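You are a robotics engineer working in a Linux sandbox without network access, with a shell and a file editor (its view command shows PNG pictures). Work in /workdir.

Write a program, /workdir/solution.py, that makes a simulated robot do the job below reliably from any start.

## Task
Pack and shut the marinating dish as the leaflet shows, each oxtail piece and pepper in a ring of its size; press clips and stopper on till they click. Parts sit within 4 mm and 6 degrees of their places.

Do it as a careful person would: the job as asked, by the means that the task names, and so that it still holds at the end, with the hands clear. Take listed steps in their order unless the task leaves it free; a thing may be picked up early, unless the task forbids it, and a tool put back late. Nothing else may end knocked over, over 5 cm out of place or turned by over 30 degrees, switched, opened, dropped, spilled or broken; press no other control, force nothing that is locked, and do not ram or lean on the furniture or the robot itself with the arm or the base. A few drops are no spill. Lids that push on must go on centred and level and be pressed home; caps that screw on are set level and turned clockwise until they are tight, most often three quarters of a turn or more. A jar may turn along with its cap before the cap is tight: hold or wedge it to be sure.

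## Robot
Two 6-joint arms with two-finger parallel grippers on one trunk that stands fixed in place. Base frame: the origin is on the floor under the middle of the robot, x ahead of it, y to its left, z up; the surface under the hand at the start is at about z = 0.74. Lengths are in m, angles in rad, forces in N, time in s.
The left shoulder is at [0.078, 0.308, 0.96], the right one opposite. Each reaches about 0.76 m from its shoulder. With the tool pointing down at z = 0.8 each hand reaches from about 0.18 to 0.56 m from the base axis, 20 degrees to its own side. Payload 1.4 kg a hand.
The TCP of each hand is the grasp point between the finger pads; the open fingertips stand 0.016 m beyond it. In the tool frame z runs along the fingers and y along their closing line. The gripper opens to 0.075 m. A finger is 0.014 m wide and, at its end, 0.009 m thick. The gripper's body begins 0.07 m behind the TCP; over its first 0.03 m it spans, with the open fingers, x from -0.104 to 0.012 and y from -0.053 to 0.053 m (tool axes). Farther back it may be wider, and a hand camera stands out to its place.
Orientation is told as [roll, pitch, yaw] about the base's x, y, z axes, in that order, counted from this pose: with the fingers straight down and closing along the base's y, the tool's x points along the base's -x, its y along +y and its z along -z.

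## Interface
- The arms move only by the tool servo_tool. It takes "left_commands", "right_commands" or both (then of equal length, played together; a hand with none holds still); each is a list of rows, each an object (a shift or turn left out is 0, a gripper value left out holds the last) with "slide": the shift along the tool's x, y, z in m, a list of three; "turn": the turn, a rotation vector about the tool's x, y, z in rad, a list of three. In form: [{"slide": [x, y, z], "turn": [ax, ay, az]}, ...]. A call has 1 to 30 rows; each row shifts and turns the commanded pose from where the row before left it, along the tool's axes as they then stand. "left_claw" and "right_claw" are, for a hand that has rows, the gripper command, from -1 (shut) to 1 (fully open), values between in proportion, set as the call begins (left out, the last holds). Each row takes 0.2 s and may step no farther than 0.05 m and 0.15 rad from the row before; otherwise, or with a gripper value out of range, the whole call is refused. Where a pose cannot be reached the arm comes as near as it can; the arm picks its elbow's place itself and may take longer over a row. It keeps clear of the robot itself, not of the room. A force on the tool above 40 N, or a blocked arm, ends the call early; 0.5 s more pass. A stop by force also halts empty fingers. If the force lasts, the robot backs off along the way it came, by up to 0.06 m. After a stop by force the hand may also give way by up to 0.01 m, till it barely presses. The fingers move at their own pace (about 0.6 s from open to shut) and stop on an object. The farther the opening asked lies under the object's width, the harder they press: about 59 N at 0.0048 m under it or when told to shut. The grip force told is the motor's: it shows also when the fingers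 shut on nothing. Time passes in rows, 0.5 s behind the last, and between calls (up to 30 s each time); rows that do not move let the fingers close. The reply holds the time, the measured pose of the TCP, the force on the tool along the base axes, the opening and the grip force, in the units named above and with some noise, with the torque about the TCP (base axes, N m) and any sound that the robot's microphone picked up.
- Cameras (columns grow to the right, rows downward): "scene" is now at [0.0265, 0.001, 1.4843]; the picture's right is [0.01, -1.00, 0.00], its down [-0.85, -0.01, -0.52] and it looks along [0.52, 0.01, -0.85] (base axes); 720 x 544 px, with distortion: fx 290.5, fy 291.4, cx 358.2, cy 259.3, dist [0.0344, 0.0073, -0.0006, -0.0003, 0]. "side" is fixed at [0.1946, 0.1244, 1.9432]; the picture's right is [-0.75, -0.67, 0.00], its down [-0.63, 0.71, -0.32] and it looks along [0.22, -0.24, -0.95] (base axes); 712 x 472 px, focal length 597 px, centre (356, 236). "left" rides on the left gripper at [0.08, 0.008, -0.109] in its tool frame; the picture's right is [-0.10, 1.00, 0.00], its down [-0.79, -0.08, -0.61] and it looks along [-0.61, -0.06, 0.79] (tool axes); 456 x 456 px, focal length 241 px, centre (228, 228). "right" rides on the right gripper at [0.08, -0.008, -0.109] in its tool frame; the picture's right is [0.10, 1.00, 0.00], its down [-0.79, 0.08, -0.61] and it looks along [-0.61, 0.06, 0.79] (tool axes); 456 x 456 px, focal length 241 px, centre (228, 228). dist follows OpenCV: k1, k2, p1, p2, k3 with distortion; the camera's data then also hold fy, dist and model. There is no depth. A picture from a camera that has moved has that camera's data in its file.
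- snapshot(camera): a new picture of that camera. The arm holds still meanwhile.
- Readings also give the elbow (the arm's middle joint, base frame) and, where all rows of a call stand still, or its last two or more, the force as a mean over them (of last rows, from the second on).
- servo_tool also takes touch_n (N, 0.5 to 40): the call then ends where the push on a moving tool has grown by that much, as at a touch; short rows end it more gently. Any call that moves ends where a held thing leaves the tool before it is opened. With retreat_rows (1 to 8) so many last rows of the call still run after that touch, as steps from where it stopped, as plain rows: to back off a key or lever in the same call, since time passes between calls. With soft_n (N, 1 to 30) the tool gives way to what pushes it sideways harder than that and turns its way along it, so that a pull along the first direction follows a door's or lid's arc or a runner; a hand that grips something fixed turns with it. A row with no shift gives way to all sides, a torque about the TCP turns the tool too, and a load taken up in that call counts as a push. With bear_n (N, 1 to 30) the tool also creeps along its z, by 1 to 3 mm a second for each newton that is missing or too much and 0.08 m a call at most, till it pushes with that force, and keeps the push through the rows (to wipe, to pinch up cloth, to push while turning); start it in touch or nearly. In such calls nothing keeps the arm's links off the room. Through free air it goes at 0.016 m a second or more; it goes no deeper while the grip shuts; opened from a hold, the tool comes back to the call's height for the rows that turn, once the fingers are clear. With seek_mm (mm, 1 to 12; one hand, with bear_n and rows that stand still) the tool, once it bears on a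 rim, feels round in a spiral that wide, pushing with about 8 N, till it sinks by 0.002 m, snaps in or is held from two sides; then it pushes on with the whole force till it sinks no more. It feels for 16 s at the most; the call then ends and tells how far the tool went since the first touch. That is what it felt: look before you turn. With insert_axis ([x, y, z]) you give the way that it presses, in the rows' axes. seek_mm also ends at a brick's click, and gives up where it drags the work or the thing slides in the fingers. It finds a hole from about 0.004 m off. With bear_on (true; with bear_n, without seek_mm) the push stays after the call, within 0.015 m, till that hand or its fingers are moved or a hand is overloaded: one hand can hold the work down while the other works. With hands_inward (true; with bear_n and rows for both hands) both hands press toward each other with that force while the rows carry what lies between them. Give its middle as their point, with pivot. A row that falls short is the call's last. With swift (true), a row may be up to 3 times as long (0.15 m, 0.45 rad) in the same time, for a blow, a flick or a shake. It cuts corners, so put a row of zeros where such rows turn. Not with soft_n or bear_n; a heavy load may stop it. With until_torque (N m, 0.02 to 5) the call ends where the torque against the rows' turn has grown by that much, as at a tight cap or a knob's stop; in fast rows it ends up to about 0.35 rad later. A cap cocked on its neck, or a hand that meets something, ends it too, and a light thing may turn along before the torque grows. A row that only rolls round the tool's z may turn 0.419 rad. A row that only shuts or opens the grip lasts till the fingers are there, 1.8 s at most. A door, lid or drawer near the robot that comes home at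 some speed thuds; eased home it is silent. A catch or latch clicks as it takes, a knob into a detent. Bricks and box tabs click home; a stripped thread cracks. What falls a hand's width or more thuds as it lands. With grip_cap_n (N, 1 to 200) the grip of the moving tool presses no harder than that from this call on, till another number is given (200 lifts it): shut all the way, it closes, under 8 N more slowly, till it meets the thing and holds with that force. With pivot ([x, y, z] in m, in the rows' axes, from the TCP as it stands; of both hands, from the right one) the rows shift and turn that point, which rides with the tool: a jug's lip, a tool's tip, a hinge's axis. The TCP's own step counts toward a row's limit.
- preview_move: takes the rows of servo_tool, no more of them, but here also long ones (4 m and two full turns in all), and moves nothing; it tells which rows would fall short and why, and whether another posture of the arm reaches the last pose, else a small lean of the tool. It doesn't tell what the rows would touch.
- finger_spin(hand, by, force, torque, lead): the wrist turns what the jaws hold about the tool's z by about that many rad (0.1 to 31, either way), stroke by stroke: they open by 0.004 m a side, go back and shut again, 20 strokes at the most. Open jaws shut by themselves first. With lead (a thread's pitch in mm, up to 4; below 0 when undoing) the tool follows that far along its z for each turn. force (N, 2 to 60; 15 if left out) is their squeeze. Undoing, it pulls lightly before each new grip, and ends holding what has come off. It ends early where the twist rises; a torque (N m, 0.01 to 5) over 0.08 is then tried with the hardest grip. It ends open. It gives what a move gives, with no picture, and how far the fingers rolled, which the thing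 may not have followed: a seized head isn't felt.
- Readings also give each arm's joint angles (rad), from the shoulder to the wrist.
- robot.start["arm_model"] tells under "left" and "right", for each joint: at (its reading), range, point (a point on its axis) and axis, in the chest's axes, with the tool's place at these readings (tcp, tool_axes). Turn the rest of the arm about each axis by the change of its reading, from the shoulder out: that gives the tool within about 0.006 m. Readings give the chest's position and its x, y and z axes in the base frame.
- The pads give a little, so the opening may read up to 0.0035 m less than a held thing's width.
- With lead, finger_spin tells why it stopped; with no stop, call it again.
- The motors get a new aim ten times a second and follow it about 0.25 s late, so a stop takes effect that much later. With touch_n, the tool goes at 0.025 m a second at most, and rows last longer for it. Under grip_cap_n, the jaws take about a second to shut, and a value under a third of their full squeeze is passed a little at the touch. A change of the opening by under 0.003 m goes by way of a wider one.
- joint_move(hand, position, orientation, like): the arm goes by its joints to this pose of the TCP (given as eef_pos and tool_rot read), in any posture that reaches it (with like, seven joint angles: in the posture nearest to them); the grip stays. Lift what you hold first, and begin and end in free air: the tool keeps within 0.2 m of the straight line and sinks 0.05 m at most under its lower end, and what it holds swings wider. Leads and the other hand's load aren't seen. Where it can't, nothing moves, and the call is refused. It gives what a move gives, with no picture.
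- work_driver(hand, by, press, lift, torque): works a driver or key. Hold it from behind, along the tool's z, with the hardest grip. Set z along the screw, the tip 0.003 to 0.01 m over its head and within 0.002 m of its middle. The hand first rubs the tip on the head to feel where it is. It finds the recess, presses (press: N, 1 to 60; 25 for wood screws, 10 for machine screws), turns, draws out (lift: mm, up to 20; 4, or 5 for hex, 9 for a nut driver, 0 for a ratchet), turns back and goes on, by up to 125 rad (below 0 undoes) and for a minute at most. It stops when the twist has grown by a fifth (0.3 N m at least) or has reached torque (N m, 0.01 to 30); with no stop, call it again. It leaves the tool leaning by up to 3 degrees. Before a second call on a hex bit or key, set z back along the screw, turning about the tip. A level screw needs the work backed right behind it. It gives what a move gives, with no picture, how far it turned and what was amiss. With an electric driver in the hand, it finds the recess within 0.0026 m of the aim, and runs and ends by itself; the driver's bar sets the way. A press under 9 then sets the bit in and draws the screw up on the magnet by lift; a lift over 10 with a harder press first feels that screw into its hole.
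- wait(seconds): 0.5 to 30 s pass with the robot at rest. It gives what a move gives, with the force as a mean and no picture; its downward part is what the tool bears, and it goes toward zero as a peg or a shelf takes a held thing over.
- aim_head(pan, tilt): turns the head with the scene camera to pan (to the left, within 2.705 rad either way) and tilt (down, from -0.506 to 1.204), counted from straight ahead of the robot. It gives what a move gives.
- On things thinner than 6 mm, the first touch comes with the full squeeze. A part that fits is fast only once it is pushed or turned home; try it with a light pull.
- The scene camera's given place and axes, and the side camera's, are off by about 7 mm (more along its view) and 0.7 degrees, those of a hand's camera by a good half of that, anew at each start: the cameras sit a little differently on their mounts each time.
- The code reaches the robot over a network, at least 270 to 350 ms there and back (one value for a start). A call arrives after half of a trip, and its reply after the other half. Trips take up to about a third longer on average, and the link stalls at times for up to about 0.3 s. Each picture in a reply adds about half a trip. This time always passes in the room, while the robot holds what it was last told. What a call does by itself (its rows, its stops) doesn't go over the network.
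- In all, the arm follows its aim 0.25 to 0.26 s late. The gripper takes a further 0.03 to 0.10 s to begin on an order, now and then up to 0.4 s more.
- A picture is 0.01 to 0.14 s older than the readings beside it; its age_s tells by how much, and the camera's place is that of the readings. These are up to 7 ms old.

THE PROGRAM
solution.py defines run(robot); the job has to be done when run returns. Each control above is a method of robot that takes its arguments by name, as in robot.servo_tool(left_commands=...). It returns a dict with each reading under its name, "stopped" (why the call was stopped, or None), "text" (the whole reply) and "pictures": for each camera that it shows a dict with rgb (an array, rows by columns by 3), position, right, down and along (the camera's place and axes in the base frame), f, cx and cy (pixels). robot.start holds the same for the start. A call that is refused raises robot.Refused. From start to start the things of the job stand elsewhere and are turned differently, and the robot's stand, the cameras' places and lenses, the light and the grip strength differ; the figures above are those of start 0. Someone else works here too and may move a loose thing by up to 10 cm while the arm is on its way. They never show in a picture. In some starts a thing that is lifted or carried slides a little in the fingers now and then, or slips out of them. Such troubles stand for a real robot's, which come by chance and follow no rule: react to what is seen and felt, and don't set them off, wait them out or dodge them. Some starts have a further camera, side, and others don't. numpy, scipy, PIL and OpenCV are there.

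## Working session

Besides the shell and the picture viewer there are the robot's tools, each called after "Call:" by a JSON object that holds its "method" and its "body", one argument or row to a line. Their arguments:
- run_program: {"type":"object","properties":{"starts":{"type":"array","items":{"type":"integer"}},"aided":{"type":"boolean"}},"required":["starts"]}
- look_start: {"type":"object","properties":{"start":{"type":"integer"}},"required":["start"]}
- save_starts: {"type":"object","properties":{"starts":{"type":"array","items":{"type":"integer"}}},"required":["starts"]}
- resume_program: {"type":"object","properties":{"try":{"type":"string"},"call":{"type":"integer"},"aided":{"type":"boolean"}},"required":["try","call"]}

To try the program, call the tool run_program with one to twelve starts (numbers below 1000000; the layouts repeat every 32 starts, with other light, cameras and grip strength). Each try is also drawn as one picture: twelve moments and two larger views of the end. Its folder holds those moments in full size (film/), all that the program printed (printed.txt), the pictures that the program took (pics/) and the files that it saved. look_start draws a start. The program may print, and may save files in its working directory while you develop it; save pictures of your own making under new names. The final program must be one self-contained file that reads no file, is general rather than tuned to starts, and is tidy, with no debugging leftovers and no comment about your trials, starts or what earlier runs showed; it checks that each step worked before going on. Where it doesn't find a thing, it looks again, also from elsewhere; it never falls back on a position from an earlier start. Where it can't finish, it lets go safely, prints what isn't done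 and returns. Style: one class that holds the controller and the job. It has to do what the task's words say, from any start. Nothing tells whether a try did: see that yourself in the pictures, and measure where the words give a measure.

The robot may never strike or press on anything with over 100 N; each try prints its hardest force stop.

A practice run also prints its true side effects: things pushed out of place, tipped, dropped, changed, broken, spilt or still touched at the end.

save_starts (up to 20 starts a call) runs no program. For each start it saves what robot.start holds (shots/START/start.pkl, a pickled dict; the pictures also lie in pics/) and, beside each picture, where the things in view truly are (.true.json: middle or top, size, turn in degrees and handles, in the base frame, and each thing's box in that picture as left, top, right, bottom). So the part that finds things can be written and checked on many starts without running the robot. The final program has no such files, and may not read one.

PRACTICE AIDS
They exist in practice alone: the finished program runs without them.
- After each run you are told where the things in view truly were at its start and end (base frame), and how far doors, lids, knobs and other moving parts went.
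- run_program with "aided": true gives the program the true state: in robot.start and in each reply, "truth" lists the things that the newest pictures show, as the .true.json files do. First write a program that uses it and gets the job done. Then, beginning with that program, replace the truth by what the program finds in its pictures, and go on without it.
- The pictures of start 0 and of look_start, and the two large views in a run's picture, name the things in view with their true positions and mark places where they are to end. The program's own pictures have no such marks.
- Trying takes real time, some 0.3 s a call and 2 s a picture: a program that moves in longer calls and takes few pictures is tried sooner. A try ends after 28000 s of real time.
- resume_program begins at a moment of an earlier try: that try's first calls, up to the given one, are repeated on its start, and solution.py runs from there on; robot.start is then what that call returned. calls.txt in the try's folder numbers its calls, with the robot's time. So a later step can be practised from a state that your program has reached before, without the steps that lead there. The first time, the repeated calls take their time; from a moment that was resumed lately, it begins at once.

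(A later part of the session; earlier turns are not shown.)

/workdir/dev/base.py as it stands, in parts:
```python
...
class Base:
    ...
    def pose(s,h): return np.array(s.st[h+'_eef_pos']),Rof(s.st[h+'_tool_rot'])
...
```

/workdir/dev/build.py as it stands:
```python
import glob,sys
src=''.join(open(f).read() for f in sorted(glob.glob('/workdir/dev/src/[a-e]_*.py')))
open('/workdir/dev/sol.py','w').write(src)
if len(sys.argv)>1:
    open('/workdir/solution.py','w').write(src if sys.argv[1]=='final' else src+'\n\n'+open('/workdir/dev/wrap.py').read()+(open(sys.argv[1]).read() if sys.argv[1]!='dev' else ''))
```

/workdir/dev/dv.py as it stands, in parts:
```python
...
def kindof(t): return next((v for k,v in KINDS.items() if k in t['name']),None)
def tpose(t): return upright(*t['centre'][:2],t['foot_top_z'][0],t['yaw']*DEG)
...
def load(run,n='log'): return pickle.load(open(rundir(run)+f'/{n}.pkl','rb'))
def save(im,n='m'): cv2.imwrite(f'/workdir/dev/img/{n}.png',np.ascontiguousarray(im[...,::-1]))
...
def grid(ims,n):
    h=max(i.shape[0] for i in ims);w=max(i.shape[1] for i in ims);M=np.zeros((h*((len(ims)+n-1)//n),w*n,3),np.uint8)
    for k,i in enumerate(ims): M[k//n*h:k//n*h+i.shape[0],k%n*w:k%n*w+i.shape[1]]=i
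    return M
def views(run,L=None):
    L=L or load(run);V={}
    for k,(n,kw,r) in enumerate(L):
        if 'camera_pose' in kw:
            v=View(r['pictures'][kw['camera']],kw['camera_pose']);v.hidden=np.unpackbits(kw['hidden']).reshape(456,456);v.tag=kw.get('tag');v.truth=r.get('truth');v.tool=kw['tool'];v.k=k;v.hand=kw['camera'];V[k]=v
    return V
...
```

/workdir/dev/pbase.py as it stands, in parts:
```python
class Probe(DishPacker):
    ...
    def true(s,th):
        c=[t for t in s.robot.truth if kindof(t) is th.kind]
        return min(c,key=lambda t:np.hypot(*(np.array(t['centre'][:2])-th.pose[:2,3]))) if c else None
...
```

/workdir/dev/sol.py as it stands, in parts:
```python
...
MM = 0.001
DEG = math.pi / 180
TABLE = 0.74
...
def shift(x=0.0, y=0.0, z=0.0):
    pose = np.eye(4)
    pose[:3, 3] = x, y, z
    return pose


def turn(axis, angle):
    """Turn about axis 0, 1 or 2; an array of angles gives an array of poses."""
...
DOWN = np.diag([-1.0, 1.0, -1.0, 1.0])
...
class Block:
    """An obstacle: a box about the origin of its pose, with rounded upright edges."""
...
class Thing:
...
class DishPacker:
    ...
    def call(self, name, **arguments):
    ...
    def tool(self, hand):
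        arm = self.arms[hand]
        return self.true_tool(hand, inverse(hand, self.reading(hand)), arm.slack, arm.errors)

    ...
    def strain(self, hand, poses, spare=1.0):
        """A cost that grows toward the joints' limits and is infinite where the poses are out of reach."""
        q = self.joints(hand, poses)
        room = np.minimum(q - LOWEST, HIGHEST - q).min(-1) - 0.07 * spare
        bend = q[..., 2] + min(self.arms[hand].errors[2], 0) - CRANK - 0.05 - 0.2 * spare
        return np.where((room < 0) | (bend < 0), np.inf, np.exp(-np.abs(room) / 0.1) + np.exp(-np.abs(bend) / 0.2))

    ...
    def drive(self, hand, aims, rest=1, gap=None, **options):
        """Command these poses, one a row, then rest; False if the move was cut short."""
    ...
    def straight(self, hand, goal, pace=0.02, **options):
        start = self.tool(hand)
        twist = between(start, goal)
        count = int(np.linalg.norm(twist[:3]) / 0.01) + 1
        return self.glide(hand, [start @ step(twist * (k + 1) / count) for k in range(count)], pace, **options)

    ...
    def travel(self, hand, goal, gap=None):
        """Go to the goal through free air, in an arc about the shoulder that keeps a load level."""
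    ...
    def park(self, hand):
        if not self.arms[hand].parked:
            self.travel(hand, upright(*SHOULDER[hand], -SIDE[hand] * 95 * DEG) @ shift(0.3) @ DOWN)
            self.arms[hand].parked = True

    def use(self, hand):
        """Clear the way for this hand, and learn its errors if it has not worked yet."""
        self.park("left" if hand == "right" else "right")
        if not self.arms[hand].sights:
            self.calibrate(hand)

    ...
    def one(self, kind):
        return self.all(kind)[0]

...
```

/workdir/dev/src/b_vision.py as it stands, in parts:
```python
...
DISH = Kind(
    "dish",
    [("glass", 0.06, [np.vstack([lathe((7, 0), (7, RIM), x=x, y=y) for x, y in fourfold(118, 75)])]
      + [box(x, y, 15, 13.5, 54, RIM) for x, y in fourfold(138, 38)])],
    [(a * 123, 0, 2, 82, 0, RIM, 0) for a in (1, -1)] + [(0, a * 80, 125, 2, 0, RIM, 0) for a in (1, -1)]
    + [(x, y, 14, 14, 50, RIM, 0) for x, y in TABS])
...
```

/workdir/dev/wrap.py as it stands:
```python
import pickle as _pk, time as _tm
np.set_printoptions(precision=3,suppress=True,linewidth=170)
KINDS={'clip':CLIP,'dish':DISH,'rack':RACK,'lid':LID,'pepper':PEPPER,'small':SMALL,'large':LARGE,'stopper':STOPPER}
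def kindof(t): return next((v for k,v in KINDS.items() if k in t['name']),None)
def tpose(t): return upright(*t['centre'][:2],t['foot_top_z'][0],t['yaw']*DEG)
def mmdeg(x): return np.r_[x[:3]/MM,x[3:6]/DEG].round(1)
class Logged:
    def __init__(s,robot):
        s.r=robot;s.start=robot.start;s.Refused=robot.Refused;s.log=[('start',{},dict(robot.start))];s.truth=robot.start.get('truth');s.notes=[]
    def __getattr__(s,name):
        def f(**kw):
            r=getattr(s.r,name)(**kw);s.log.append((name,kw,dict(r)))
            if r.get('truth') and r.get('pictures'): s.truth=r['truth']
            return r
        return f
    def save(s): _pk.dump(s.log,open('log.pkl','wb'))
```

```bash
cd /workdir/dev; cat pbase.py p4.py dv.py; grep -v '^\.$' ../runs/013_start12/printed.txt | head -40 | cut -c1-200; ls ../runs/013_start12 ../runs/013_start12/pics | head -80
```

```text
class Probe(DishPacker):
    def look(s,h):
        v=super().look(h);s.robot.log[-1][1].update(camera_pose=v.camera,tool=v.tool,hidden=np.packbits(v.hidden),tag=getattr(s,'tag',''));return v
    def n(s): return len(s.robot.log)-1
    def true(s,th):
        c=[t for t in s.robot.truth if kindof(t) is th.kind]
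        return min(c,key=lambda t:np.hypot(*(np.array(t['centre'][:2])-th.pose[:2,3]))) if c else None
    def say(s,h,*a):
        st=s.state;snd=[l for l in st['text'].split('\n') if 'ound' in l or 'click' in l or 'thud' in l]
        lag=(s.arms[h].aim[:3,3]-s.reading(h)[:3,3])/MM
        print(s.n(),*a,'gap %.1f'%(s.gap(h)/MM),'F',st[h+'_contact_force'],'lag',lag.round(1),st['stopped'] or '',*snd)
    def rel(s,th,site):
        t=s.true(th);e=between(site,tpose(t));e[5]=wrap(e[5],math.pi);return f"{mmdeg(e)[[0,1,2,5]]} tilt {t['tilt']}"
    def relook(s,h,th,tag):
        s.tag=tag;v=s.look(h);k=th.kind
        if k in(SMALL,LARGE): return v,None
        g,_=search(k,v,th.pose,0.015,np.array([-8,-4,0,4,8])*DEG if len(k.turns)==2 else [0],0.003)
        return v,fit(k,v,g,[.01,.01,.002,.005,.005,.2 if len(k.turns)==2 else 1e-4])
class Probe(DishPacker):
    def look(s,h):
        v=super().look(h);s.robot.log[-1][1].update(camera_pose=v.camera,tool=v.tool,hidden=np.packbits(v.hidden),tag=getattr(s,'tag',''));return v
    def n(s): return len(s.robot.log)-1
    def true(s,th):
        c=[t for t in s.robot.truth if kindof(t) is th.kind]
        return min(c,key=lambda t:np.hypot(*(np.array(t['centre'][:2])-th.pose[:2,3]))) if c else None
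    def say(s,h,*a):
        st=s.state;snd=[l for l in st['text'].split('\n') if 'ound' in l or 'click' in l or 'thud' in l]
        lag=(s.arms[h].aim[:3,3]-s.reading(h)[:3,3])/MM
        print(s.n(),*a,'gap %.1f'%(s.gap(h)/MM),'F',st[h+'_contact_force'],'lag',lag.round(1),st['stopped'] or '',*snd)
    def rel(s,th,site):
        t=s.true(th);e=between(site,tpose(t));e[5]=wrap(e[5],math.pi);return f"{mmdeg(e)[[0,1,2,5]]} tilt {t['tilt']}"
    def relook(s,h,th,tag):
        s.tag=tag;v=s.look(h);k=th.kind
        if k in(SMALL,LARGE): return v,None
        g,_=search(k,v,th.pose,0.015,np.array([-8,-4,0,4,8])*DEG if len(k.turns)==2 else [0],0.003)
        return v,fit(k,v,g,[.01,.01,.002,.005,.005,.2 if len(k.turns)==2 else 1e-4])
    def survey_ref(s,h,ref,n=2):
        arm=s.arms[h];views=[];arm.landmarks.append((ref.pose,[.01,.01,.001,.002,.002,.1]))
        for i in range(n):
            s.tag='ref';v=s.go_and_look(h,apply(ref.pose,ref.corners()),views);views.append(v)
            g,_=search(ref.kind,v,ref.pose,0.02,np.array([-4,-2,0,2,4])*DEG,0.003);si=fit(ref.kind,v,g,[.01,.01,.004,.01,.01,.1])
            ref.pose=s.learn(h,v,si);print(s.n(),'ref',ref.kind.name,round(si.support,2),si.holes,mmdeg(between(ref.pose,si.pose)),'truth',s.rel(ref,ref.pose))
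    def take(s,th,site,turns,force=None):
        k=th.kind;plan=s.best_carry(th,th.pose,site,turns);print('==',k.name,round(plan[0],1),plan[1],plan[2].width,round(lean(plan[3]@DOWN)/DEG))
        _,h,grip,G,dest=plan;s.use(h);arm=s.arms[h]
        s.travel(h,shift(z=HOVER)@th.pose@G,min((grip.width+16)*MM,WIDEST));v,si=s.relook(h,th,'hover')
        th.pose=si.pose;print(s.n(),'seen',round(si.support,2),s.rel(th,th.pose))
        e=s.lower(h,th.pose@G,(.015,0));s.say(h,'down',(e/MM).round(1))
        s.drive(h,[],3,gap=0,grip_cap_n=k.force);s.say(h,'shut',s.state[h+'_finger_force'])
        arm.holds,arm.in_hand=th,np.linalg.solve(s.tool(h),th.pose)
        s.straight(h,shift(z=HOVER+.005)@s.tool(h));s.say(h,'lift')
        s.travel(h,shift(z=HOVER)@dest@np.linalg.inv(arm.in_hand));s.tag='held';v=s.look(h);th.pose=v.tool@arm.in_hand
        si=fit(k,v,th.pose,[.003,.003,.002,.04,.04,.04]);print(s.n(),'held',round(si.support,2),mmdeg(between(th.pose,si.pose)),'truth',s.rel(th,th.pose))
        if k is STOPPER: si.pose[:3,:3]=th.pose[:3,:3]
        arm.in_hand=np.linalg.solve(v.tool,si.pose);return h,grip,dest
    def status(s,h,th,dest,tag,pic=True):
        if pic: s.tag=tag;s.look(h)
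        th.pose=s.tool(h)@s.arms[h].in_hand;s.say(h,tag,mmdeg(between(dest,th.pose)),*(['truth',s.rel(th,dest)] if pic else []))
    def drop(s,h,th,grip,dest):
        s.drive(h,[],3,gap=(grip.width+7)*MM);s.arms[h].holds=None;th.pose=dest;s.say(h,'open');s.arms[h].aim=s.reading(h)*0+s.arms[h].aim
        s.straight(h,shift(z=HOVER)@s.tool(h),keep_lag=False);s.tag='after';s.look(h);print(s.n(),'END',s.rel(th,dest), s.true(th)['foot_top_z'])
    def touch(s,h,tag,G,gap,top,bottom):
        G=G.copy();G[2,3]=top
        if not np.isfinite(s.strain(h,G)): print(tag,'unreachable');return
        s.straight(h,G,0.03,keep_lag=False,gap=gap);s.straight(h,shift(z=-.008)@G);G[2,3]=bottom
        ok=s.straight(h,G,0.004,touch_n=3);T=s.tool(h);print(tag,'z-rim %.1f'%((T[2,3]-0.8)/MM),'off',((T-G)[:2,3]/MM).round(1),ok,s.state[h+'_contact_force'])
        T[2,3]=top;s.straight(h,T,0.03,keep_lag=False)
def run(robot):
    r=Logged(robot);s=Probe(r);t0=_tm.time()
    try:
        s.park('left');s.park('right');s.call('aim_head',pan=-0.12,tilt=1.0);r.snapshot(camera='scene')
        s.things=[Thing(kindof(t),tpose(t)) for t in r.truth if kindof(t)]
        D=s.one(DISH);x0=D.pose[0,3]+0.25;h='right'
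        s.leaflets=[Block(shift(x0,D.pose[1,3],TABLE)@turn(1,31*DEG)@shift(0.05,0,0.15),np.array([0.05,0.21,0.15]))]
        of=lambda k:sorted(s.all(k),key=lambda t:t.pose[1,3])
        s.arms['left'].errors[2]=-2
        s.use(h);s.survey_ref(h,D)
        if abs(D.pose[1,3]+0.1)<0.01 and D.pose[0,3]<0.31:
            P=D.pose@turn(2,math.pi/2)@shift(0,-.03)
            s.travel(h,P@shift(.08,0,.13)@DOWN,0)
            s.touch(h,'tip',P@shift(.08)@DOWN,0,.84,.80)
            for d in (15,25,35,45,55): s.touch(h,f'fin {d}',P@shift(.078-d*MM)@DOWN,.03,.84,.76)
            for d in (8,11,14,17): s.touch(h,f'side {d}',P@shift(.078-.025-d*MM)@turn(2,math.pi/2)@DOWN,.05,.84,.76)
            for d in (9,12): s.touch(h,f'back {d}',P@shift(-.078+d*MM+.0)@turn(2,0)@DOWN,.03,.86,.76)
            for d in (85,105,125,145): s.touch(h,f'cam {d}',P@shift(.08+d*MM,-.05)@turn(1,-42*DEG)@DOWN,0,.85,.75)
            return
        Ld=s.one(LID);h,grip,dest=s.take(Ld,D.pose@shift(z=(RIM-LID_UNDER)*MM),(0,12));arm=s.arms[h];inv=np.linalg.inv
        for off in ((0,3),(3,0),(0,-2),(0,0)):
            goal=dest@shift(off[0]*MM,off[1]*MM)@inv(arm.in_hand);s.lower(h,goal,(.024,.012));s.status(h,Ld,dest,f'low{off}',off==(0,3))
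            s.lower(h,goal,(-.004,));s.status(h,Ld,dest,'down')
            if off!=(0,0): s.straight(h,shift(z=.04)@goal)
        s.drop(h,Ld,grip,dest);s.survey_ref(h,Ld,1)
        def press(th,dest,forces):
            for f in forces:
                s.drive(h,[],5,bear_n=f);s.status(h,th,dest,f'bear {f}',False);print('   ',[l for l in s.state['text'].split('\n') if not l.startswith(('left','right_','right j','chest','time','head'))])
                if 'click' in s.state['text']: break
            s.status(h,th,dest,'pressed');s.arms[h].aim=s.reading(h)
        th=s.one(STOPPER);h,grip,dest=s.take(th,Ld.pose@shift(z=.0215),ANY);goal=dest@inv(arm.in_hand)
        s.lower(h,goal,(.027,.016));s.status(h,th,dest,'low');s.lower(h,goal,(-.002,));s.status(h,th,dest,'down');press(th,dest,(5,10,15,20,28));s.drop(h,th,grip,dest)
        for th,(x,y),off in zip(of(CLIP),sorted(TABS,key=lambda p:apply(Ld.pose,(p[0]*MM,p[1]*MM,0))[1]),((0,0),(0,2),(2.5,0))):
            h,grip,dest=s.take(th,Ld.pose@shift(x*MM,y*MM,-.004),(0,12));goal=dest@shift(off[0]*MM,off[1]*MM)@inv(arm.in_hand)
            s.lower(h,goal,(.031,.020));s.status(h,th,dest,f'low{off}');s.lower(h,goal,(0,));s.status(h,th,dest,'down');press(th,dest,(5,10,15,20,28));s.drop(h,th,grip,dest)
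    finally:
        for h in SIDE: print(h,np.degrees(s.arms[h].errors[:6]).round(1),mmdeg(s.arms[h].errors[6:]),mmdeg(s.arms[h].errors[12:]),s.arms[h].errors[18])
        print('time',_tm.time()-t0,_tm.process_time());r.save();print('.\n'*1500)
from sol import *
import pickle,glob,json,time,sys
np.set_printoptions(precision=3,suppress=True,linewidth=170)
KINDS={'clip':CLIP,'dish':DISH,'rack':RACK,'lid':LID,'pepper':PEPPER,'small':SMALL,'large':LARGE,'stopper':STOPPER}
def kindof(t): return next((v for k,v in KINDS.items() if k in t['name']),None)
def tpose(t): return upright(*t['centre'][:2],t['foot_top_z'][0],t['yaw']*DEG)
def rundir(run): return (glob.glob(f'/workdir/runs/{run}') or sorted(glob.glob(f'/workdir/runs/{run}*')))[0]
def load(run,n='log'): return pickle.load(open(rundir(run)+f'/{n}.pkl','rb'))
def save(im,n='m'): cv2.imwrite(f'/workdir/dev/img/{n}.png',np.ascontiguousarray(im[...,::-1]))
def T4(c): T=shift(*c[0]);T[:3,:3]=c[1];return T
def mmdeg(x): return np.r_[x[:3]/MM,x[3:6]/DEG].round(1)
def draw(view,items,sc=2,crop=None,label=''):
    im=cv2.resize(view.rgb,None,fx=sc,fy=sc,interpolation=cv2.INTER_CUBIC)
    h=cv2.resize(view.hidden,None,fx=sc,fy=sc,interpolation=cv2.INTER_NEAREST)>0
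    im[h]=(im[h]*0.7+np.array([0,0,50])).astype(np.uint8)
    for n,(kind,pose) in enumerate(items):
        for _,_,S in kind.layers:
            for p in outline(S,pose,view,3/sc*1.5)[1]:
                if abs(p).max()<2000: cv2.circle(im,tuple(((p+.5)*sc-.5).round().astype(int).tolist()),0 if sc<3 else 1,[(0,255,0),(255,255,0),(255,0,255)][n%3],-1)
    if crop is not None:
        c,r=crop;c=np.clip(np.array(c),r,np.array(view.rgb.shape[1::-1])-r).astype(int);im=im[(c[1]-r)*sc:(c[1]+r)*sc,(c[0]-r)*sc:(c[0]+r)*sc].copy()
    cv2.putText(im,str(label),(2,12),0,0.42,(0,0,0),3);cv2.putText(im,str(label),(2,12),0,0.42,(255,255,0));return im
def grid(ims,n):
    h=max(i.shape[0] for i in ims);w=max(i.shape[1] for i in ims);M=np.zeros((h*((len(ims)+n-1)//n),w*n,3),np.uint8)
    for k,i in enumerate(ims): M[k//n*h:k//n*h+i.shape[0],k%n*w:k%n*w+i.shape[1]]=i
    return M
def views(run,L=None):
    L=L or load(run);V={}
    for k,(n,kw,r) in enumerate(L):
        if 'camera_pose' in kw:
            v=View(r['pictures'][kw['camera']],kw['camera_pose']);v.hidden=np.unpackbits(kw['hidden']).reshape(456,456);v.tag=kw.get('tag');v.truth=r.get('truth');v.tool=kw['tool'];v.k=k;v.hand=kw['camera'];V[k]=v
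    return V
def shape_fit(model,g,sig,obs,sched=(6,4,3,2,2),psig=(.01,.01,1e-4,1e-4,1e-4,.1)):
    # obs: list of [pose, views]; model(g)->layers
    g=np.array(g,float);g0=g.copy();n=len(g)
    for reach in sched:
        M=[]
        for oi,(pose,vs) in enumerate(obs):
            for v in vs:
                for li,(col,least,S) in enumerate(model(g)):
                    X,uv,nr=outline(S,pose,v,3)
                    if not len(X): continue
                    ok=v.shows(uv)&v.shows(uv+3*nr)&v.shows(uv-3*nr)
                    if ok.sum()<5: continue
                    X,uv,nr=X[ok],uv[ok],nr[ok];off,fall=edges(v.colour(col),uv,nr,reach);k=fall>least
                    W=np.vstack(S);D=[]
                    # express each point by its two hull corners
                    A=np.vstack([(i+o,j+o) for s,o in zip(S,np.cumsum([0]+[len(s) for s in S])) if v.local(apply(pose,s))[:,2].min()>.01 for h in [cv2.convexHull(v.pixels(apply(pose,s)).astype(np.float32),returnPoints=False)[:,0]] for i,j in zip(h,np.roll(h,-1))])
                    d=W[A[:,1]]-W[A[:,0]];t=np.clip(((X[:,None]-W[A[:,0]])*d).sum(-1)/((d*d).sum(-1)+1e-12),0,1);e=np.linalg.norm(W[A[:,0]]+d*t[...,None]-X[:,None],axis=-1).argmin(1)
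                    M.append((oi,li,v,A[e][k],t[np.arange(len(X)),e][k,None],(uv+nr*off[:,None])[k],nr[k]))
        def res(z):
            W=[np.vstack(S) for _,_,S in model(z[:n])];P=[o[0]@step(z[n+6*i:n+6*i+6]*MM) for i,o in enumerate(obs)]
            return np.concatenate([(z[:n]-g0)/sig,z[n:]*MM/np.tile(psig,len(obs))]+[((v.pixels(apply(P[oi],W[li][A[:,0]]*(1-t)+W[li][A[:,1]]*t))-uv)*nr).sum(1) for oi,li,v,A,t,uv,nr in M])
        r=least_squares(res,np.r_[g,np.zeros(6*len(obs))],loss='cauchy',f_scale=max(reach/4,.6),max_nfev=10);g=r.x[:n]
        for i,o in enumerate(obs): o[0]=o[0]@step(r.x[n+6*i:n+6*i+6]*MM)
    print('g',g.round(1),'med',np.median(abs(r.fun)).round(2),len(r.fun));return g
19 ref dish 0.93 0 [ 0.5 -0.2 -0.  -0.  -0.3 -0. ] truth [-2.   2.   0.1 -0.1] tilt 0
21 ref dish 0.86 0 [ 0.5 -0.2  0.3 -0.3 -0.5  0.1] truth [-1.6  1.   0.3  0. ] tilt 0
== lid 0.0 right 40 0
23 seen 0.72 [ 6.6 -3.  -2.8 -0.3] tilt 0
25 down [-1.2 -0.5 -0.2] gap 56.0 F [0.3, 0.0, 0.1] lag [-0.2 -0.  -3.9] 
26 shut 49.6 gap 38.6 F [-2.1, 1.6, 0.1] lag [-0.5  0.8 -3.7] 
27 lift gap 38.6 F [0.4, -0.5, -3.0] lag [ 3.3 -3.9  9.1] 
29 held 0.78 [ 0.2 -0.7  0.5  0.1  0.3 -0.1] truth [ 1.7 -2.7 -0.8  0.1] tilt 1
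32 low(0, 3) [ 0.3  2.6 12.3 -0.4  0.  -0.1] truth [ 1.5  1.  11.3  0. ] tilt 0 gap 38.6 F [-0.6, 0.3, -1.8] lag [ 0.6 -1.1 -0.3] 
34 down [ 0.1  1.6  0.5 -0.2  0.1  0.3] truth [1.5 0.  1.3 0. ] tilt 0 gap 38.6 F [-0.1, -0.3, 3.2] lag [-0.7 -1.1 -4.8] 
37 low(3, 0) [ 4.2 -0.6 11.8  0.2 -0.2  0.1] gap 38.6 F [0.2, -0.4, -1.5] lag [ 0.6 -0.3  0.1] 
39 down [ 5.  -0.4  3.9 -0.  -0.5  0.2] truth [ 5.5 -2.   1.4  0. ] tilt 1 gap 38.6 F [1.8, -1.3, 8.3] lag [ 0.1 -1.5 -7.9] 
42 low(0, -2) [ 0.2 -3.4 13.1 -0.3  0.  -0.2] gap 38.6 F [0.0, 0.2, -0.4] lag [ 0.9 -1.9  0. ] 
44 down [-3.  -6.2  6.2 -1.1  1.  -0.2] truth [-1.5 -8.   5.3 -1. ] tilt 1 gap 38.6 F [-1.6, -0.1, 9.6] lag [ -2.6   0.2 -10.3] 
47 low(0, 0) [ 1.   0.4 14.3 -0.2 -0.2  0. ] gap 38.6 F [0.5, -0.8, -1.7] lag [ 1.2 -1.2  0. ] 
49 down [-0.7  0.4  0.6 -0.2  0.2  0.3] truth [ 1.5 -1.   1.3  0. ] tilt 0 gap 38.5 F [-1.4, 0.8, 3.1] lag [ 1.6  0.1 -4.6] 
50 open gap 46.8 F [0.5, -0.2, 2.0] lag [ 2.4 -0.1 -2.4] 
52 END [ 1.5 -1.   1.3  0. ] tilt 0 [0.793, 0.827]
54 ref lid 0.75 0 [-0.5 -0.2  0.4 -0.   0.3 -0. ] truth [1.7 0.1 1.  0.5] tilt 0
== stopper 2.5 right 22 0
56 seen 1.0 [-1.2 -2.9  0.6  0. ] tilt 0
58 down [0.3 0.6 1.7] gap 37.7 F [-0.2, 0.3, 1.0] lag [-0.4 -1.4 -3.8] 
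59 shut 49.8 gap 18.6 F [-0.3, 0.0, 1.3] lag [-0.2 -1.2 -3.5] 
60 lift gap 18.6 F [-0.3, -0.4, 0.2] lag [2.6 0.2 4.9] 
62 held 0.9 [-0.8 -1.4 -1.6 -1.1 -0.2 -0. ] truth [-1.9 -2.4 -1.1 -0.7] tilt 0
65 low [ 0.3 -0.1 15.  -0.2  0.2 -0.3] truth [ 0.3 -0.5 15.4 -0.5] tilt 0 gap 18.6 F [-3.1, -0.6, 0.2] lag [ 1.  -1.9 -0.5] 
67 down [ 0.4 -0.3  0.5 -0.1 -0.2  0. ] truth [-0.7 -0.9  1.4 -0.5] tilt 0 gap 18.6 F [0.0, -0.4, 1.5] lag [ 1.1 -2.2 -3.1] 
68 bear 5 [ 0.1 -0.1  0.3  0.  -0.2  0.1] gap 18.6 F [-0.5, 0.2, 5.6] lag [ 0.9 -2.  -2.8] 
    []
69 bear 10 [ 0.   0.1 -0.2  0.  -0.1  0.1] gap 18.6 F [-0.7, 0.7, 10.9] lag [ 0.9 -1.8 -2.4] 
    []
70 bear 15 [-0.1  0.3 -0.7  0.  -0.1  0.1] gap 18.6 F [-2.2, 0.9, 15.2] lag [ 0.8 -1.6 -1.9] 
    []
71 bear 20 [-0.1  0.4 -1.1  0.1 -0.1 -0. ] gap 18.6 F [-2.3, 1.7, 19.0] lag [ 0.9 -2.  -1.4] 
    []
72 bear 28 [-0.4  0.5 -2.   0.2 -0.1 -0.1] gap 18.6 F [-3.7, 2.6, 27.3] lag [ 0.7 -1.9 -0.5] 
    []
73 pressed [-0.4  0.5 -2.   0.2 -0.1 -0.1] truth [-0.7 -0.9  1.4 -0.5] tilt 0 gap 18.6 F [-3.7, 2.6, 27.3] lag [ 0.7 -1.9 -0.5] 
74 open gap 28.8 F [-2.6, 1.3, 22.8] lag [-1.8 -0.1  3.9] 
76 END [-0.7 -0.9  1.4  0.5] tilt 0 [0.815, 0.84]
../runs/013_start12:
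calls.txt
film
film.png
log.pkl
pics
printed.txt
solution.py

../runs/013_start12/pics:
000_left.json
000_left.png
000_right.json
000_right.png
000_scene.json
000_scene.png
000_side.json
000_side.png
006_scene.json
006_scene.png
009_right.json
009_right.png
012_right.json
012_right.png
014_right.json
014_right.png
017_right.json
017_right.png
020_right.json
020_right.png
024_right.json
024_right.png
027_right.json
027_right.png
029_right.json
029_right.png
032_right.json
032_right.png
040_right.json
040_right.png
043_right.json
043_right.png
046_right.json
046_right.png
052_right.json
052_right.png
058_right.json
058_right.png
064_right.json
064_right.png
068_right.json
068_right.png
070_right.json
070_right.png
073_right.json
073_right.png
080_right.json
080_right.png
084_right.json
084_right.png
086_right.json
086_right.png
093_right.json
093_right.png
096_right.json
096_right.png
099_right.json
099_right.png
106_right.json
106_right.png
109_right.json
109_right.png
111_right.json
111_right.png
118_right.json
118_right.png
122_right.json
122_right.png
124_right.json
124_right.png
```

View /workdir/start0/pics/000_scene.png

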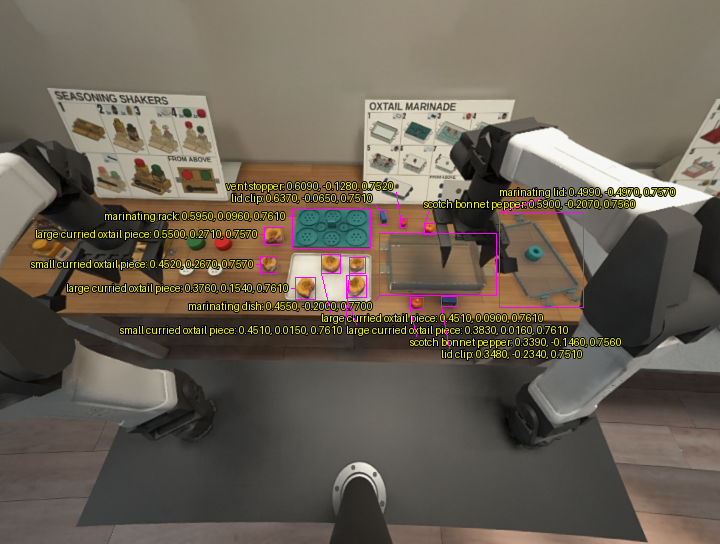

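```bash
cd /workdir/dev; ls img | head -50; cat > t12.py <<'E'
from dv import *
L=load('013_start12');V=views('',L)
ims=[]
for k in (87,89,95,98,112,121,134,143):
    v=V[k];im=cv2.resize(v.rgb[110:290,138:318],None,fx=2.2,fy=2.2,interpolation=cv2.INTER_CUBIC)[::-1,::-1].copy();cv2.putText(im,f'{k} {v.tag}',(2,14),0,.5,(255,255,0));ims.append(im)
save(grid(ims,4))
print(L[72][2]['text']);print(L[72][2].keys())
for k,(n,kw,r) in enumerate(L):
    for key in r:
        if 'sound' in key or 'heard' in key: print(k,key,r[key])
E
python t12.py; cat ../runs/013_start12/calls.txt | sed -n 60,75p | cut -c1-200
```

```text
leaf.png
m.png
m1.png
m2.png
time_s: 161.5
left_eef_pos: [0.0341, 0.6025, 0.9586]
left_tool_rot: [0.0, -0.017, 1.658]
left_contact_force: [-0.7, 0.0, 0.7]
left_mean force: [0.03, 0.3, 0.1]
left_torque: [-0.03, 0.01, 0.0]
left_finger_gap: 0.0749
left_finger_force: 0.0
left_joint angles: [-1.656, 0.276, 0.0, 1.592, 1.257, 1.571, 0.002]
left_elbow: [0.0524, 0.3902, 1.2146]
right_eef_pos: [0.3048, -0.2479, 0.8455]
right_tool_rot: [-0.021, -0.03, 1.272]
right_contact_force: [-3.7, 2.6, 27.3]
right_mean force: [-3.05, 1.74, 25.91]
right_torque: [0.12, 0.2, 0.01]
right_finger_gap: 0.0186
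right_finger_force: 50.3
right_joint angles: [0.344, 0.124, 0.0, 2.251, 0.731, 1.559, -0.929]
right_elbow: [0.1079, -0.2787, 1.2229]
right joints allow a turn about the tool's z of: [3.142, -1.047]
chest position: [-0.0002, 0.0003, 0.96]
chest axes: [[1.0, 0.0, 0.0003], [0.0, 1.0, -0.0003], [-0.0003, 0.0003, 1.0]]
head pan, tilt: [-0.119, 0.998]
dict_keys(['stopped', 'text', 'time_s', 'left_eef_pos', 'left_tool_rot', 'left_contact_force', 'left_mean force', 'left_torque', 'left_finger_gap', 'left_finger_force', 'left_joint angles', 'left_elbow', 'right_eef_pos', 'right_tool_rot', 'right_contact_force', 'right_mean force', 'right_torque', 'right_finger_gap', 'right_finger_force', 'right_joint angles', 'right_elbow', "right joints allow a turn about the tool's z of", 'chest position', 'chest axes', 'head pan, tilt', 'truth', 'pictures'])
66 heard snap
60 141.2 s servo_tool
61 144.3 s servo_tool
62 144.7 s snapshot
63 146.9 s servo_tool
64 149.0 s servo_tool
65 149.4 s snapshot
66 151.6 s servo_tool
67 151.9 s snapshot
68 154.0 s servo_tool
69 155.9 s servo_tool
70 157.7 s servo_tool
71 159.6 s servo_tool
72 161.5 s servo_tool
73 161.8 s snapshot
74 163.7 s servo_tool
75 165.7 s servo_tool
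```

View /workdir/dev/img/m.png

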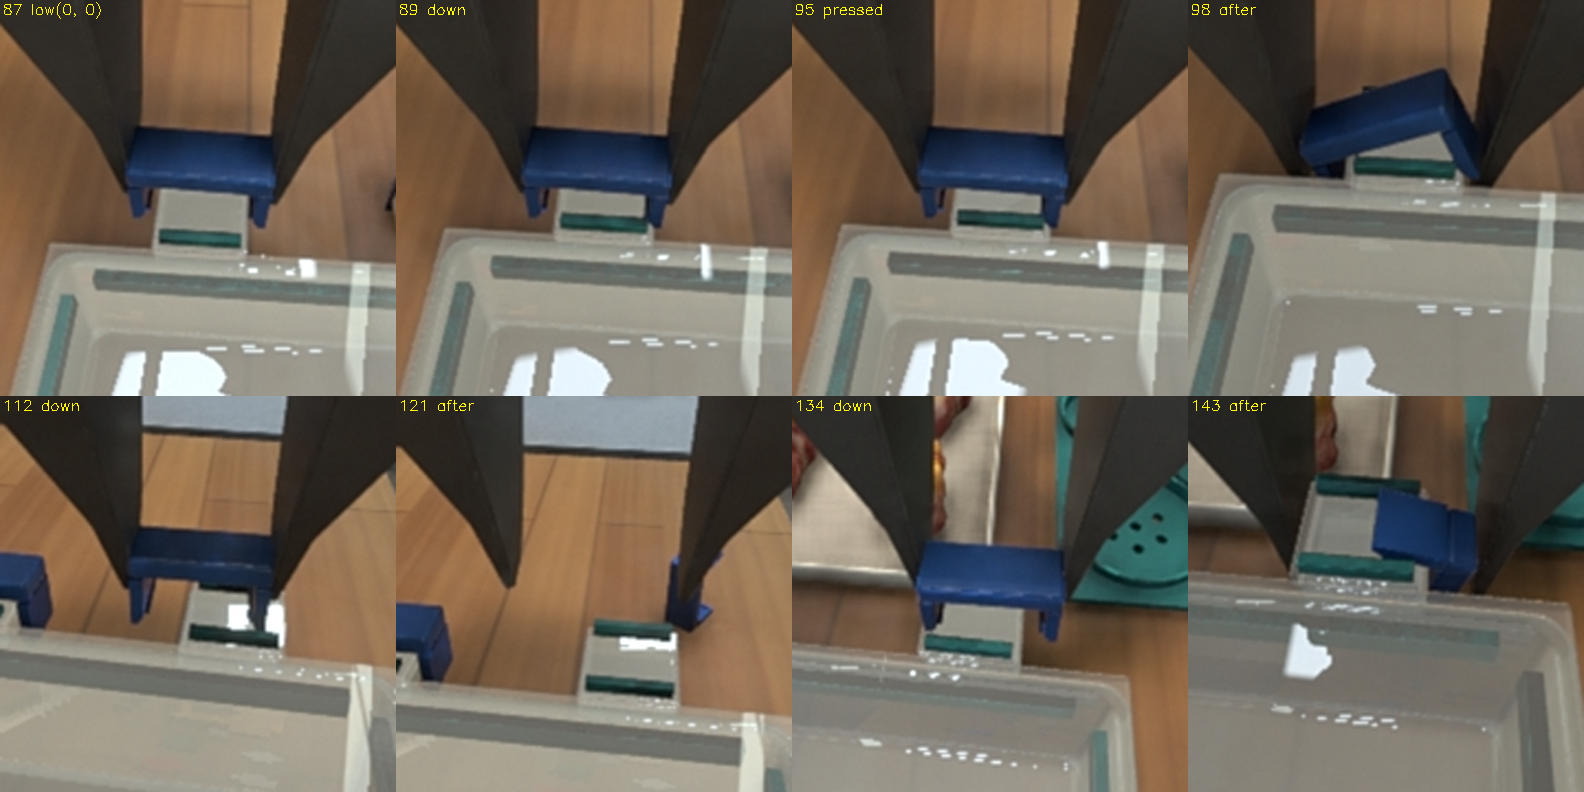

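```bash
cd /workdir/dev; cat > t13.py <<'E'
from dv import *
L=load('013_start21')
for k,(n,kw,r) in enumerate(L):
    if 'touch_n' in kw: print(k,len(kw['right_commands']),r['stopped'],r['right_eef_pos'],round(r['time_s']-L[k-1][2].get('time_s',0),1),r.get('heard'))
L=load('013_start11')
for k,(n,kw,r) in enumerate(L):
    if r.get('heard') or r.get('stopped'): print(k,r.get('heard'),r.get('stopped'),r.get('right_eef_pos'),r.get('right_tool_rot'),r.get('right_joint angles'))
print(L[-2][2].get('right_eef_pos'),L[-3][2].get('right_eef_pos'),L[-3][2].get('right_tool_rot'))
for t in L[-2][2]['truth']: print(t['name'],t['centre'],t['yaw'])
E
python t13.py
```

```text
31 12 stopped in row 3 (right hand): the force on the tool changed by as much as was asked; the commanded pose now lies on the row's line, as far along as the tool got [0.3742, -0.1273, 0.828] 1.5 None
35 22 stopped in row 11 (right hand): the force on the tool changed by as much as was asked; the commanded pose now lies on the row's line, as far along as the tool got [0.36, -0.1253, 0.8049] 3.2 None
39 22 stopped in row 11 (right hand): the force on the tool changed by as much as was asked; the commanded pose now lies on the row's line, as far along as the tool got [0.349, -0.1263, 0.8048] 3.1 None
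43 22 stopped in row 11 (right hand): the force on the tool changed by as much as was asked; the commanded pose now lies on the row's line, as far along as the tool got [0.3396, -0.1266, 0.8045] 3.1 None
47 22 stopped in row 15 (right hand): the force on the tool changed by as much as was asked; the commanded pose now lies on the row's line, as far along as the tool got [0.3297, -0.1243, 0.7897] 3.9 None
51 23 stopped in row 21 (right hand): the force on the tool changed by as much as was asked; the commanded pose now lies on the row's line, as far along as the tool got [0.3185, -0.1273, 0.7663] 5.1 None
55 23 stopped in row 8 (right hand): the force on the tool changed by as much as was asked; the commanded pose now lies on the row's line, as far along as the tool got [0.3409, -0.1267, 0.8159] 2.5 None
59 23 stopped in row 3 (right hand): the force on the tool changed by as much as was asked; the commanded pose now lies on the row's line, as far along as the tool got [0.3364, -0.1289, 0.8293] 1.5 None
63 23 stopped in row 15 (right hand): the force on the tool changed by as much as was asked; the commanded pose now lies on the row's line, as far along as the tool got [0.3327, -0.1284, 0.7886] 3.9 None
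67 23 stopped in row 16 (right hand): the force on the tool changed by as much as was asked; the commanded pose now lies on the row's line, as far along as the tool got [0.3312, -0.1266, 0.7882] 4.1 None
71 27 stopped in row 26 (right hand): the force on the tool changed by as much as was asked; the commanded pose now lies on the row's line, as far along as the tool got [0.2271, -0.1258, 0.7626] 6.2 None
75 27 stopped in row 27 (right hand): the force on the tool changed by as much as was asked; the commanded pose now lies on the row's line, as far along as the tool got [0.2292, -0.1274, 0.7625] 6.2 None
79 27 stopped in row 17 (right hand): the force on the tool changed by as much as was asked; the commanded pose now lies on the row's line, as far along as the tool got [0.4609, -0.1773, 0.7844] 4.4 None
83 27 stopped in row 2 (right hand): the force on the tool changed by as much as was asked; the commanded pose now lies on the row's line, as far along as the tool got [0.4807, -0.1784, 0.8409] 1.4 None
87 27 stopped in row 25 (right hand): the force on the tool changed by as much as was asked; the commanded pose now lies on the row's line, as far along as the tool got [0.5032, -0.1757, 0.7603] 6.0 None
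91 27 stopped in row 2 (right hand): the force on the tool changed by as much as was asked; the commanded pose now lies on the row's line, as far along as the tool got [0.5201, -0.1777, 0.8396] 1.3 None
78 snap None [0.3592, -0.1088, 0.8484] [0.028, 0.021, 2.069] [0.698, 0.473, 0.0, 1.78, 0.92, 1.585, -1.37]
90 None stopped in row 3 (right hand): the force on the tool passed its limit at 40 N (the readings are from after the stop); the commanded pose is now the measured one [0.4326, -0.2414, 0.8255] [0.032, 0.187, -1.463] [-0.042, 0.555, 0.0, 1.796, 0.787, 1.381, 1.424]
[0.4317, -0.245, 0.8244] None None
marinating dish [0.355, -0.101, 0.77] -90.0
marinating rack [0.526, 0.239, 0.761] -92.0
large curried oxtail piece [0.361, 0.277, 0.761] -69.0
large curried oxtail piece [0.373, 0.405, 0.757] 177.0
large curried oxtail piece [0.287, 0.14, 0.761] 105.0
large curried oxtail piece [0.289, 0.23, 0.761] -1.0
small curried oxtail piece [0.218, 0.014, 0.757] 164.0
small curried oxtail piece [0.364, 0.126, 0.761] -2.0
scotch bonnet pepper [0.539, 0.034, 0.756] -65.0
scotch bonnet pepper [0.507, -0.069, 0.756] 67.0
marinating lid [0.382, -0.102, 0.814] 88.0
lid clip [0.514, -0.215, 0.751] -179.0
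lid clip [0.487, -0.158, 0.751] -92.0
lid clip [0.566, -0.196, 0.751] 146.0
lid clip [0.41, -0.28, 0.751] 98.0
vent stopper [0.381, -0.102, 0.832] 14.0
```

View /workdir/runs/013_start11/film.png

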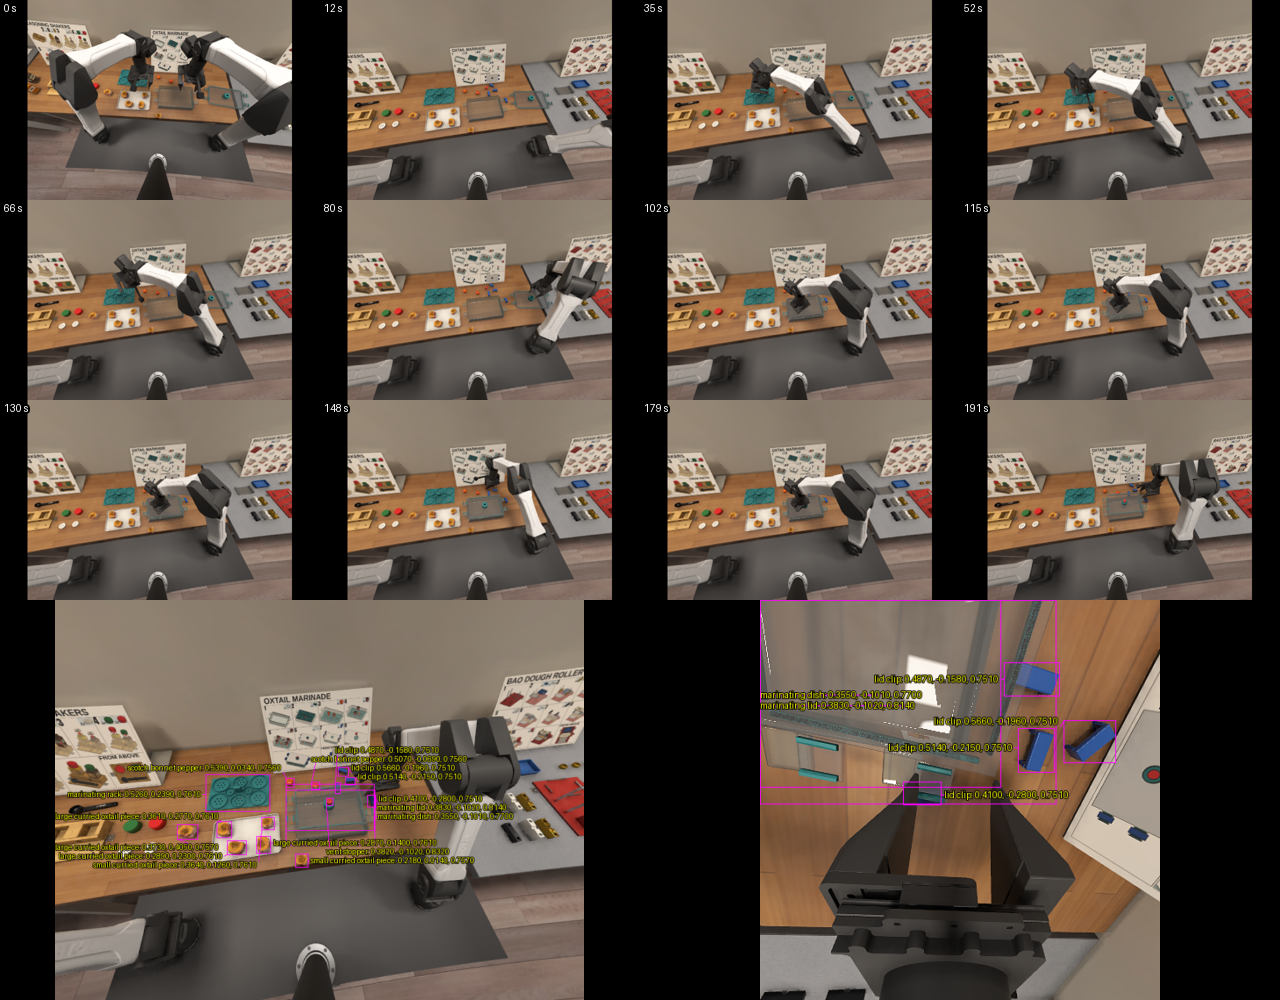

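```bash
cd /workdir/dev; cat > p5.py <<'E'
exec_base=None
E
cat pbase.py > p5.py; cat >> p5.py <<'E'
    def touch(s,h,tag,G,gap,top,bottom):
        G=G.copy();G[2,3]=top
        if not np.isfinite(s.strain(h,G)): print(tag,'unreachable');return
        s.straight(h,G,0.03,keep_lag=False,gap=gap);s.straight(h,shift(z=-.01)@G);G[2,3]=bottom;z=None
        for i in range(4):
            ok=s.straight(h,G,0.004,touch_n=4);T=s.tool(h);z=T[2,3]
            if ok: break
            s.drive(h,[shift(z=-.005*k)@s.arms[h].aim for k in (1,2,3)],2);T2=s.tool(h)
            if z-T2[2,3]<.007: break
        print(tag,'z %.1f %.1f'%((z-0.8)/MM,(s.tool(h)[2,3]-.8)/MM),((s.tool(h)-G)[:2,3]/MM).round(1),i,ok,s.state[h+'_contact_force'][2])
        T=s.tool(h);T[2,3]=top;s.straight(h,T,0.03,keep_lag=False)
def run(robot):
    r=Logged(robot);s=Probe(r);t0=_tm.time()
    try:
        s.park('left');s.park('right');s.call('aim_head',pan=-0.12,tilt=1.0);r.snapshot(camera='scene')
        s.things=[Thing(kindof(t),tpose(t)) for t in r.truth if kindof(t)]
        D=s.one(DISH);x0=D.pose[0,3]+0.25;h='right'
        s.leaflets=[Block(shift(x0,D.pose[1,3],TABLE)@turn(1,31*DEG)@shift(0.05,0,0.15),np.array([0.05,0.21,0.15]))]
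        s.use(h)
        def P():
            r.snapshot(camera='scene');t=s.true(D)
            if t: D.pose=tpose(t)
            return D.pose@turn(2,math.pi/2)@shift(0,-.02)
        s.travel(h,P()@shift(.05,0,.13)@DOWN,0)
        if D.pose[0,3]<.31:
            for d in (8,11,14,20,28,34,38,42,46,50,55,62): s.touch(h,f'fin {d}',P()@shift(.078-d*MM)@DOWN,.03,.845,.768)
            for d in (7,9,12): s.touch(h,f'back {d}',P()@shift(-.078+d*MM)@DOWN,.03,.85,.768)
        else:
            for d in (9,11,13,16,19,22,26,30): s.touch(h,f'side {d}',P()@shift(.078-.015-d*MM)@turn(2,math.pi/2)@DOWN,.03,.845,.768)
            for d in (24,30,36,42,48,54): s.touch(h,f'diag {d}',P()@shift(.078-d*MM)@turn(2,math.pi/4)@DOWN,.03,.845,.768)
    finally:
        r.save()
E
python build.py p5.py; python - <<'E'
import json,glob
for s in range(32):
    f=glob.glob(f'/workdir/shots/{s}/pics/*scene.true.json')
    t=json.load(open(f[0]));t=t if isinstance(t,list) else list(t.values())[-1]
    print(s,[x['centre'][:2] for x in t if 'dish' in x['name']],end=' ')
E
```

```text
0 [[0.455, -0.2]] 1 [[0.408, -0.2]] 2 [[0.355, -0.15]] 3 [[0.455, -0.1]] 4 [[0.405, -0.24]] 5 [[0.355, -0.1]] 6 [[0.355, -0.25]] 7 [[0.4, -0.228]] 8 [[0.433, -0.197]] 9 [[0.375, -0.069]] 10 [[0.405, -0.25]] 11 [[0.355, -0.1]] 12 [[0.305, -0.25]] 13 [[0.354, -0.221]] 14 [[0.339, -0.223]] 15 [[0.465, -0.14]] 16 [[0.318, -0.092]] 17 [[0.459, -0.173]] 18 [[0.396, -0.207]] 19 [[0.313, -0.17]] 20 [[0.366, -0.103]] 21 [[0.295, -0.1]] 22 [[0.455, -0.2]] 23 [[0.379, -0.091]] 24 [[0.344, -0.094]] 25 [[0.355, -0.2]] 26 [[0.355, -0.15]] 27 [[0.405, -0.2]] 28 [[0.411, -0.235]] 29 [[0.353, -0.088]] 30 [[0.285, -0.165]] 31 [[0.405, -0.2]] 
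```

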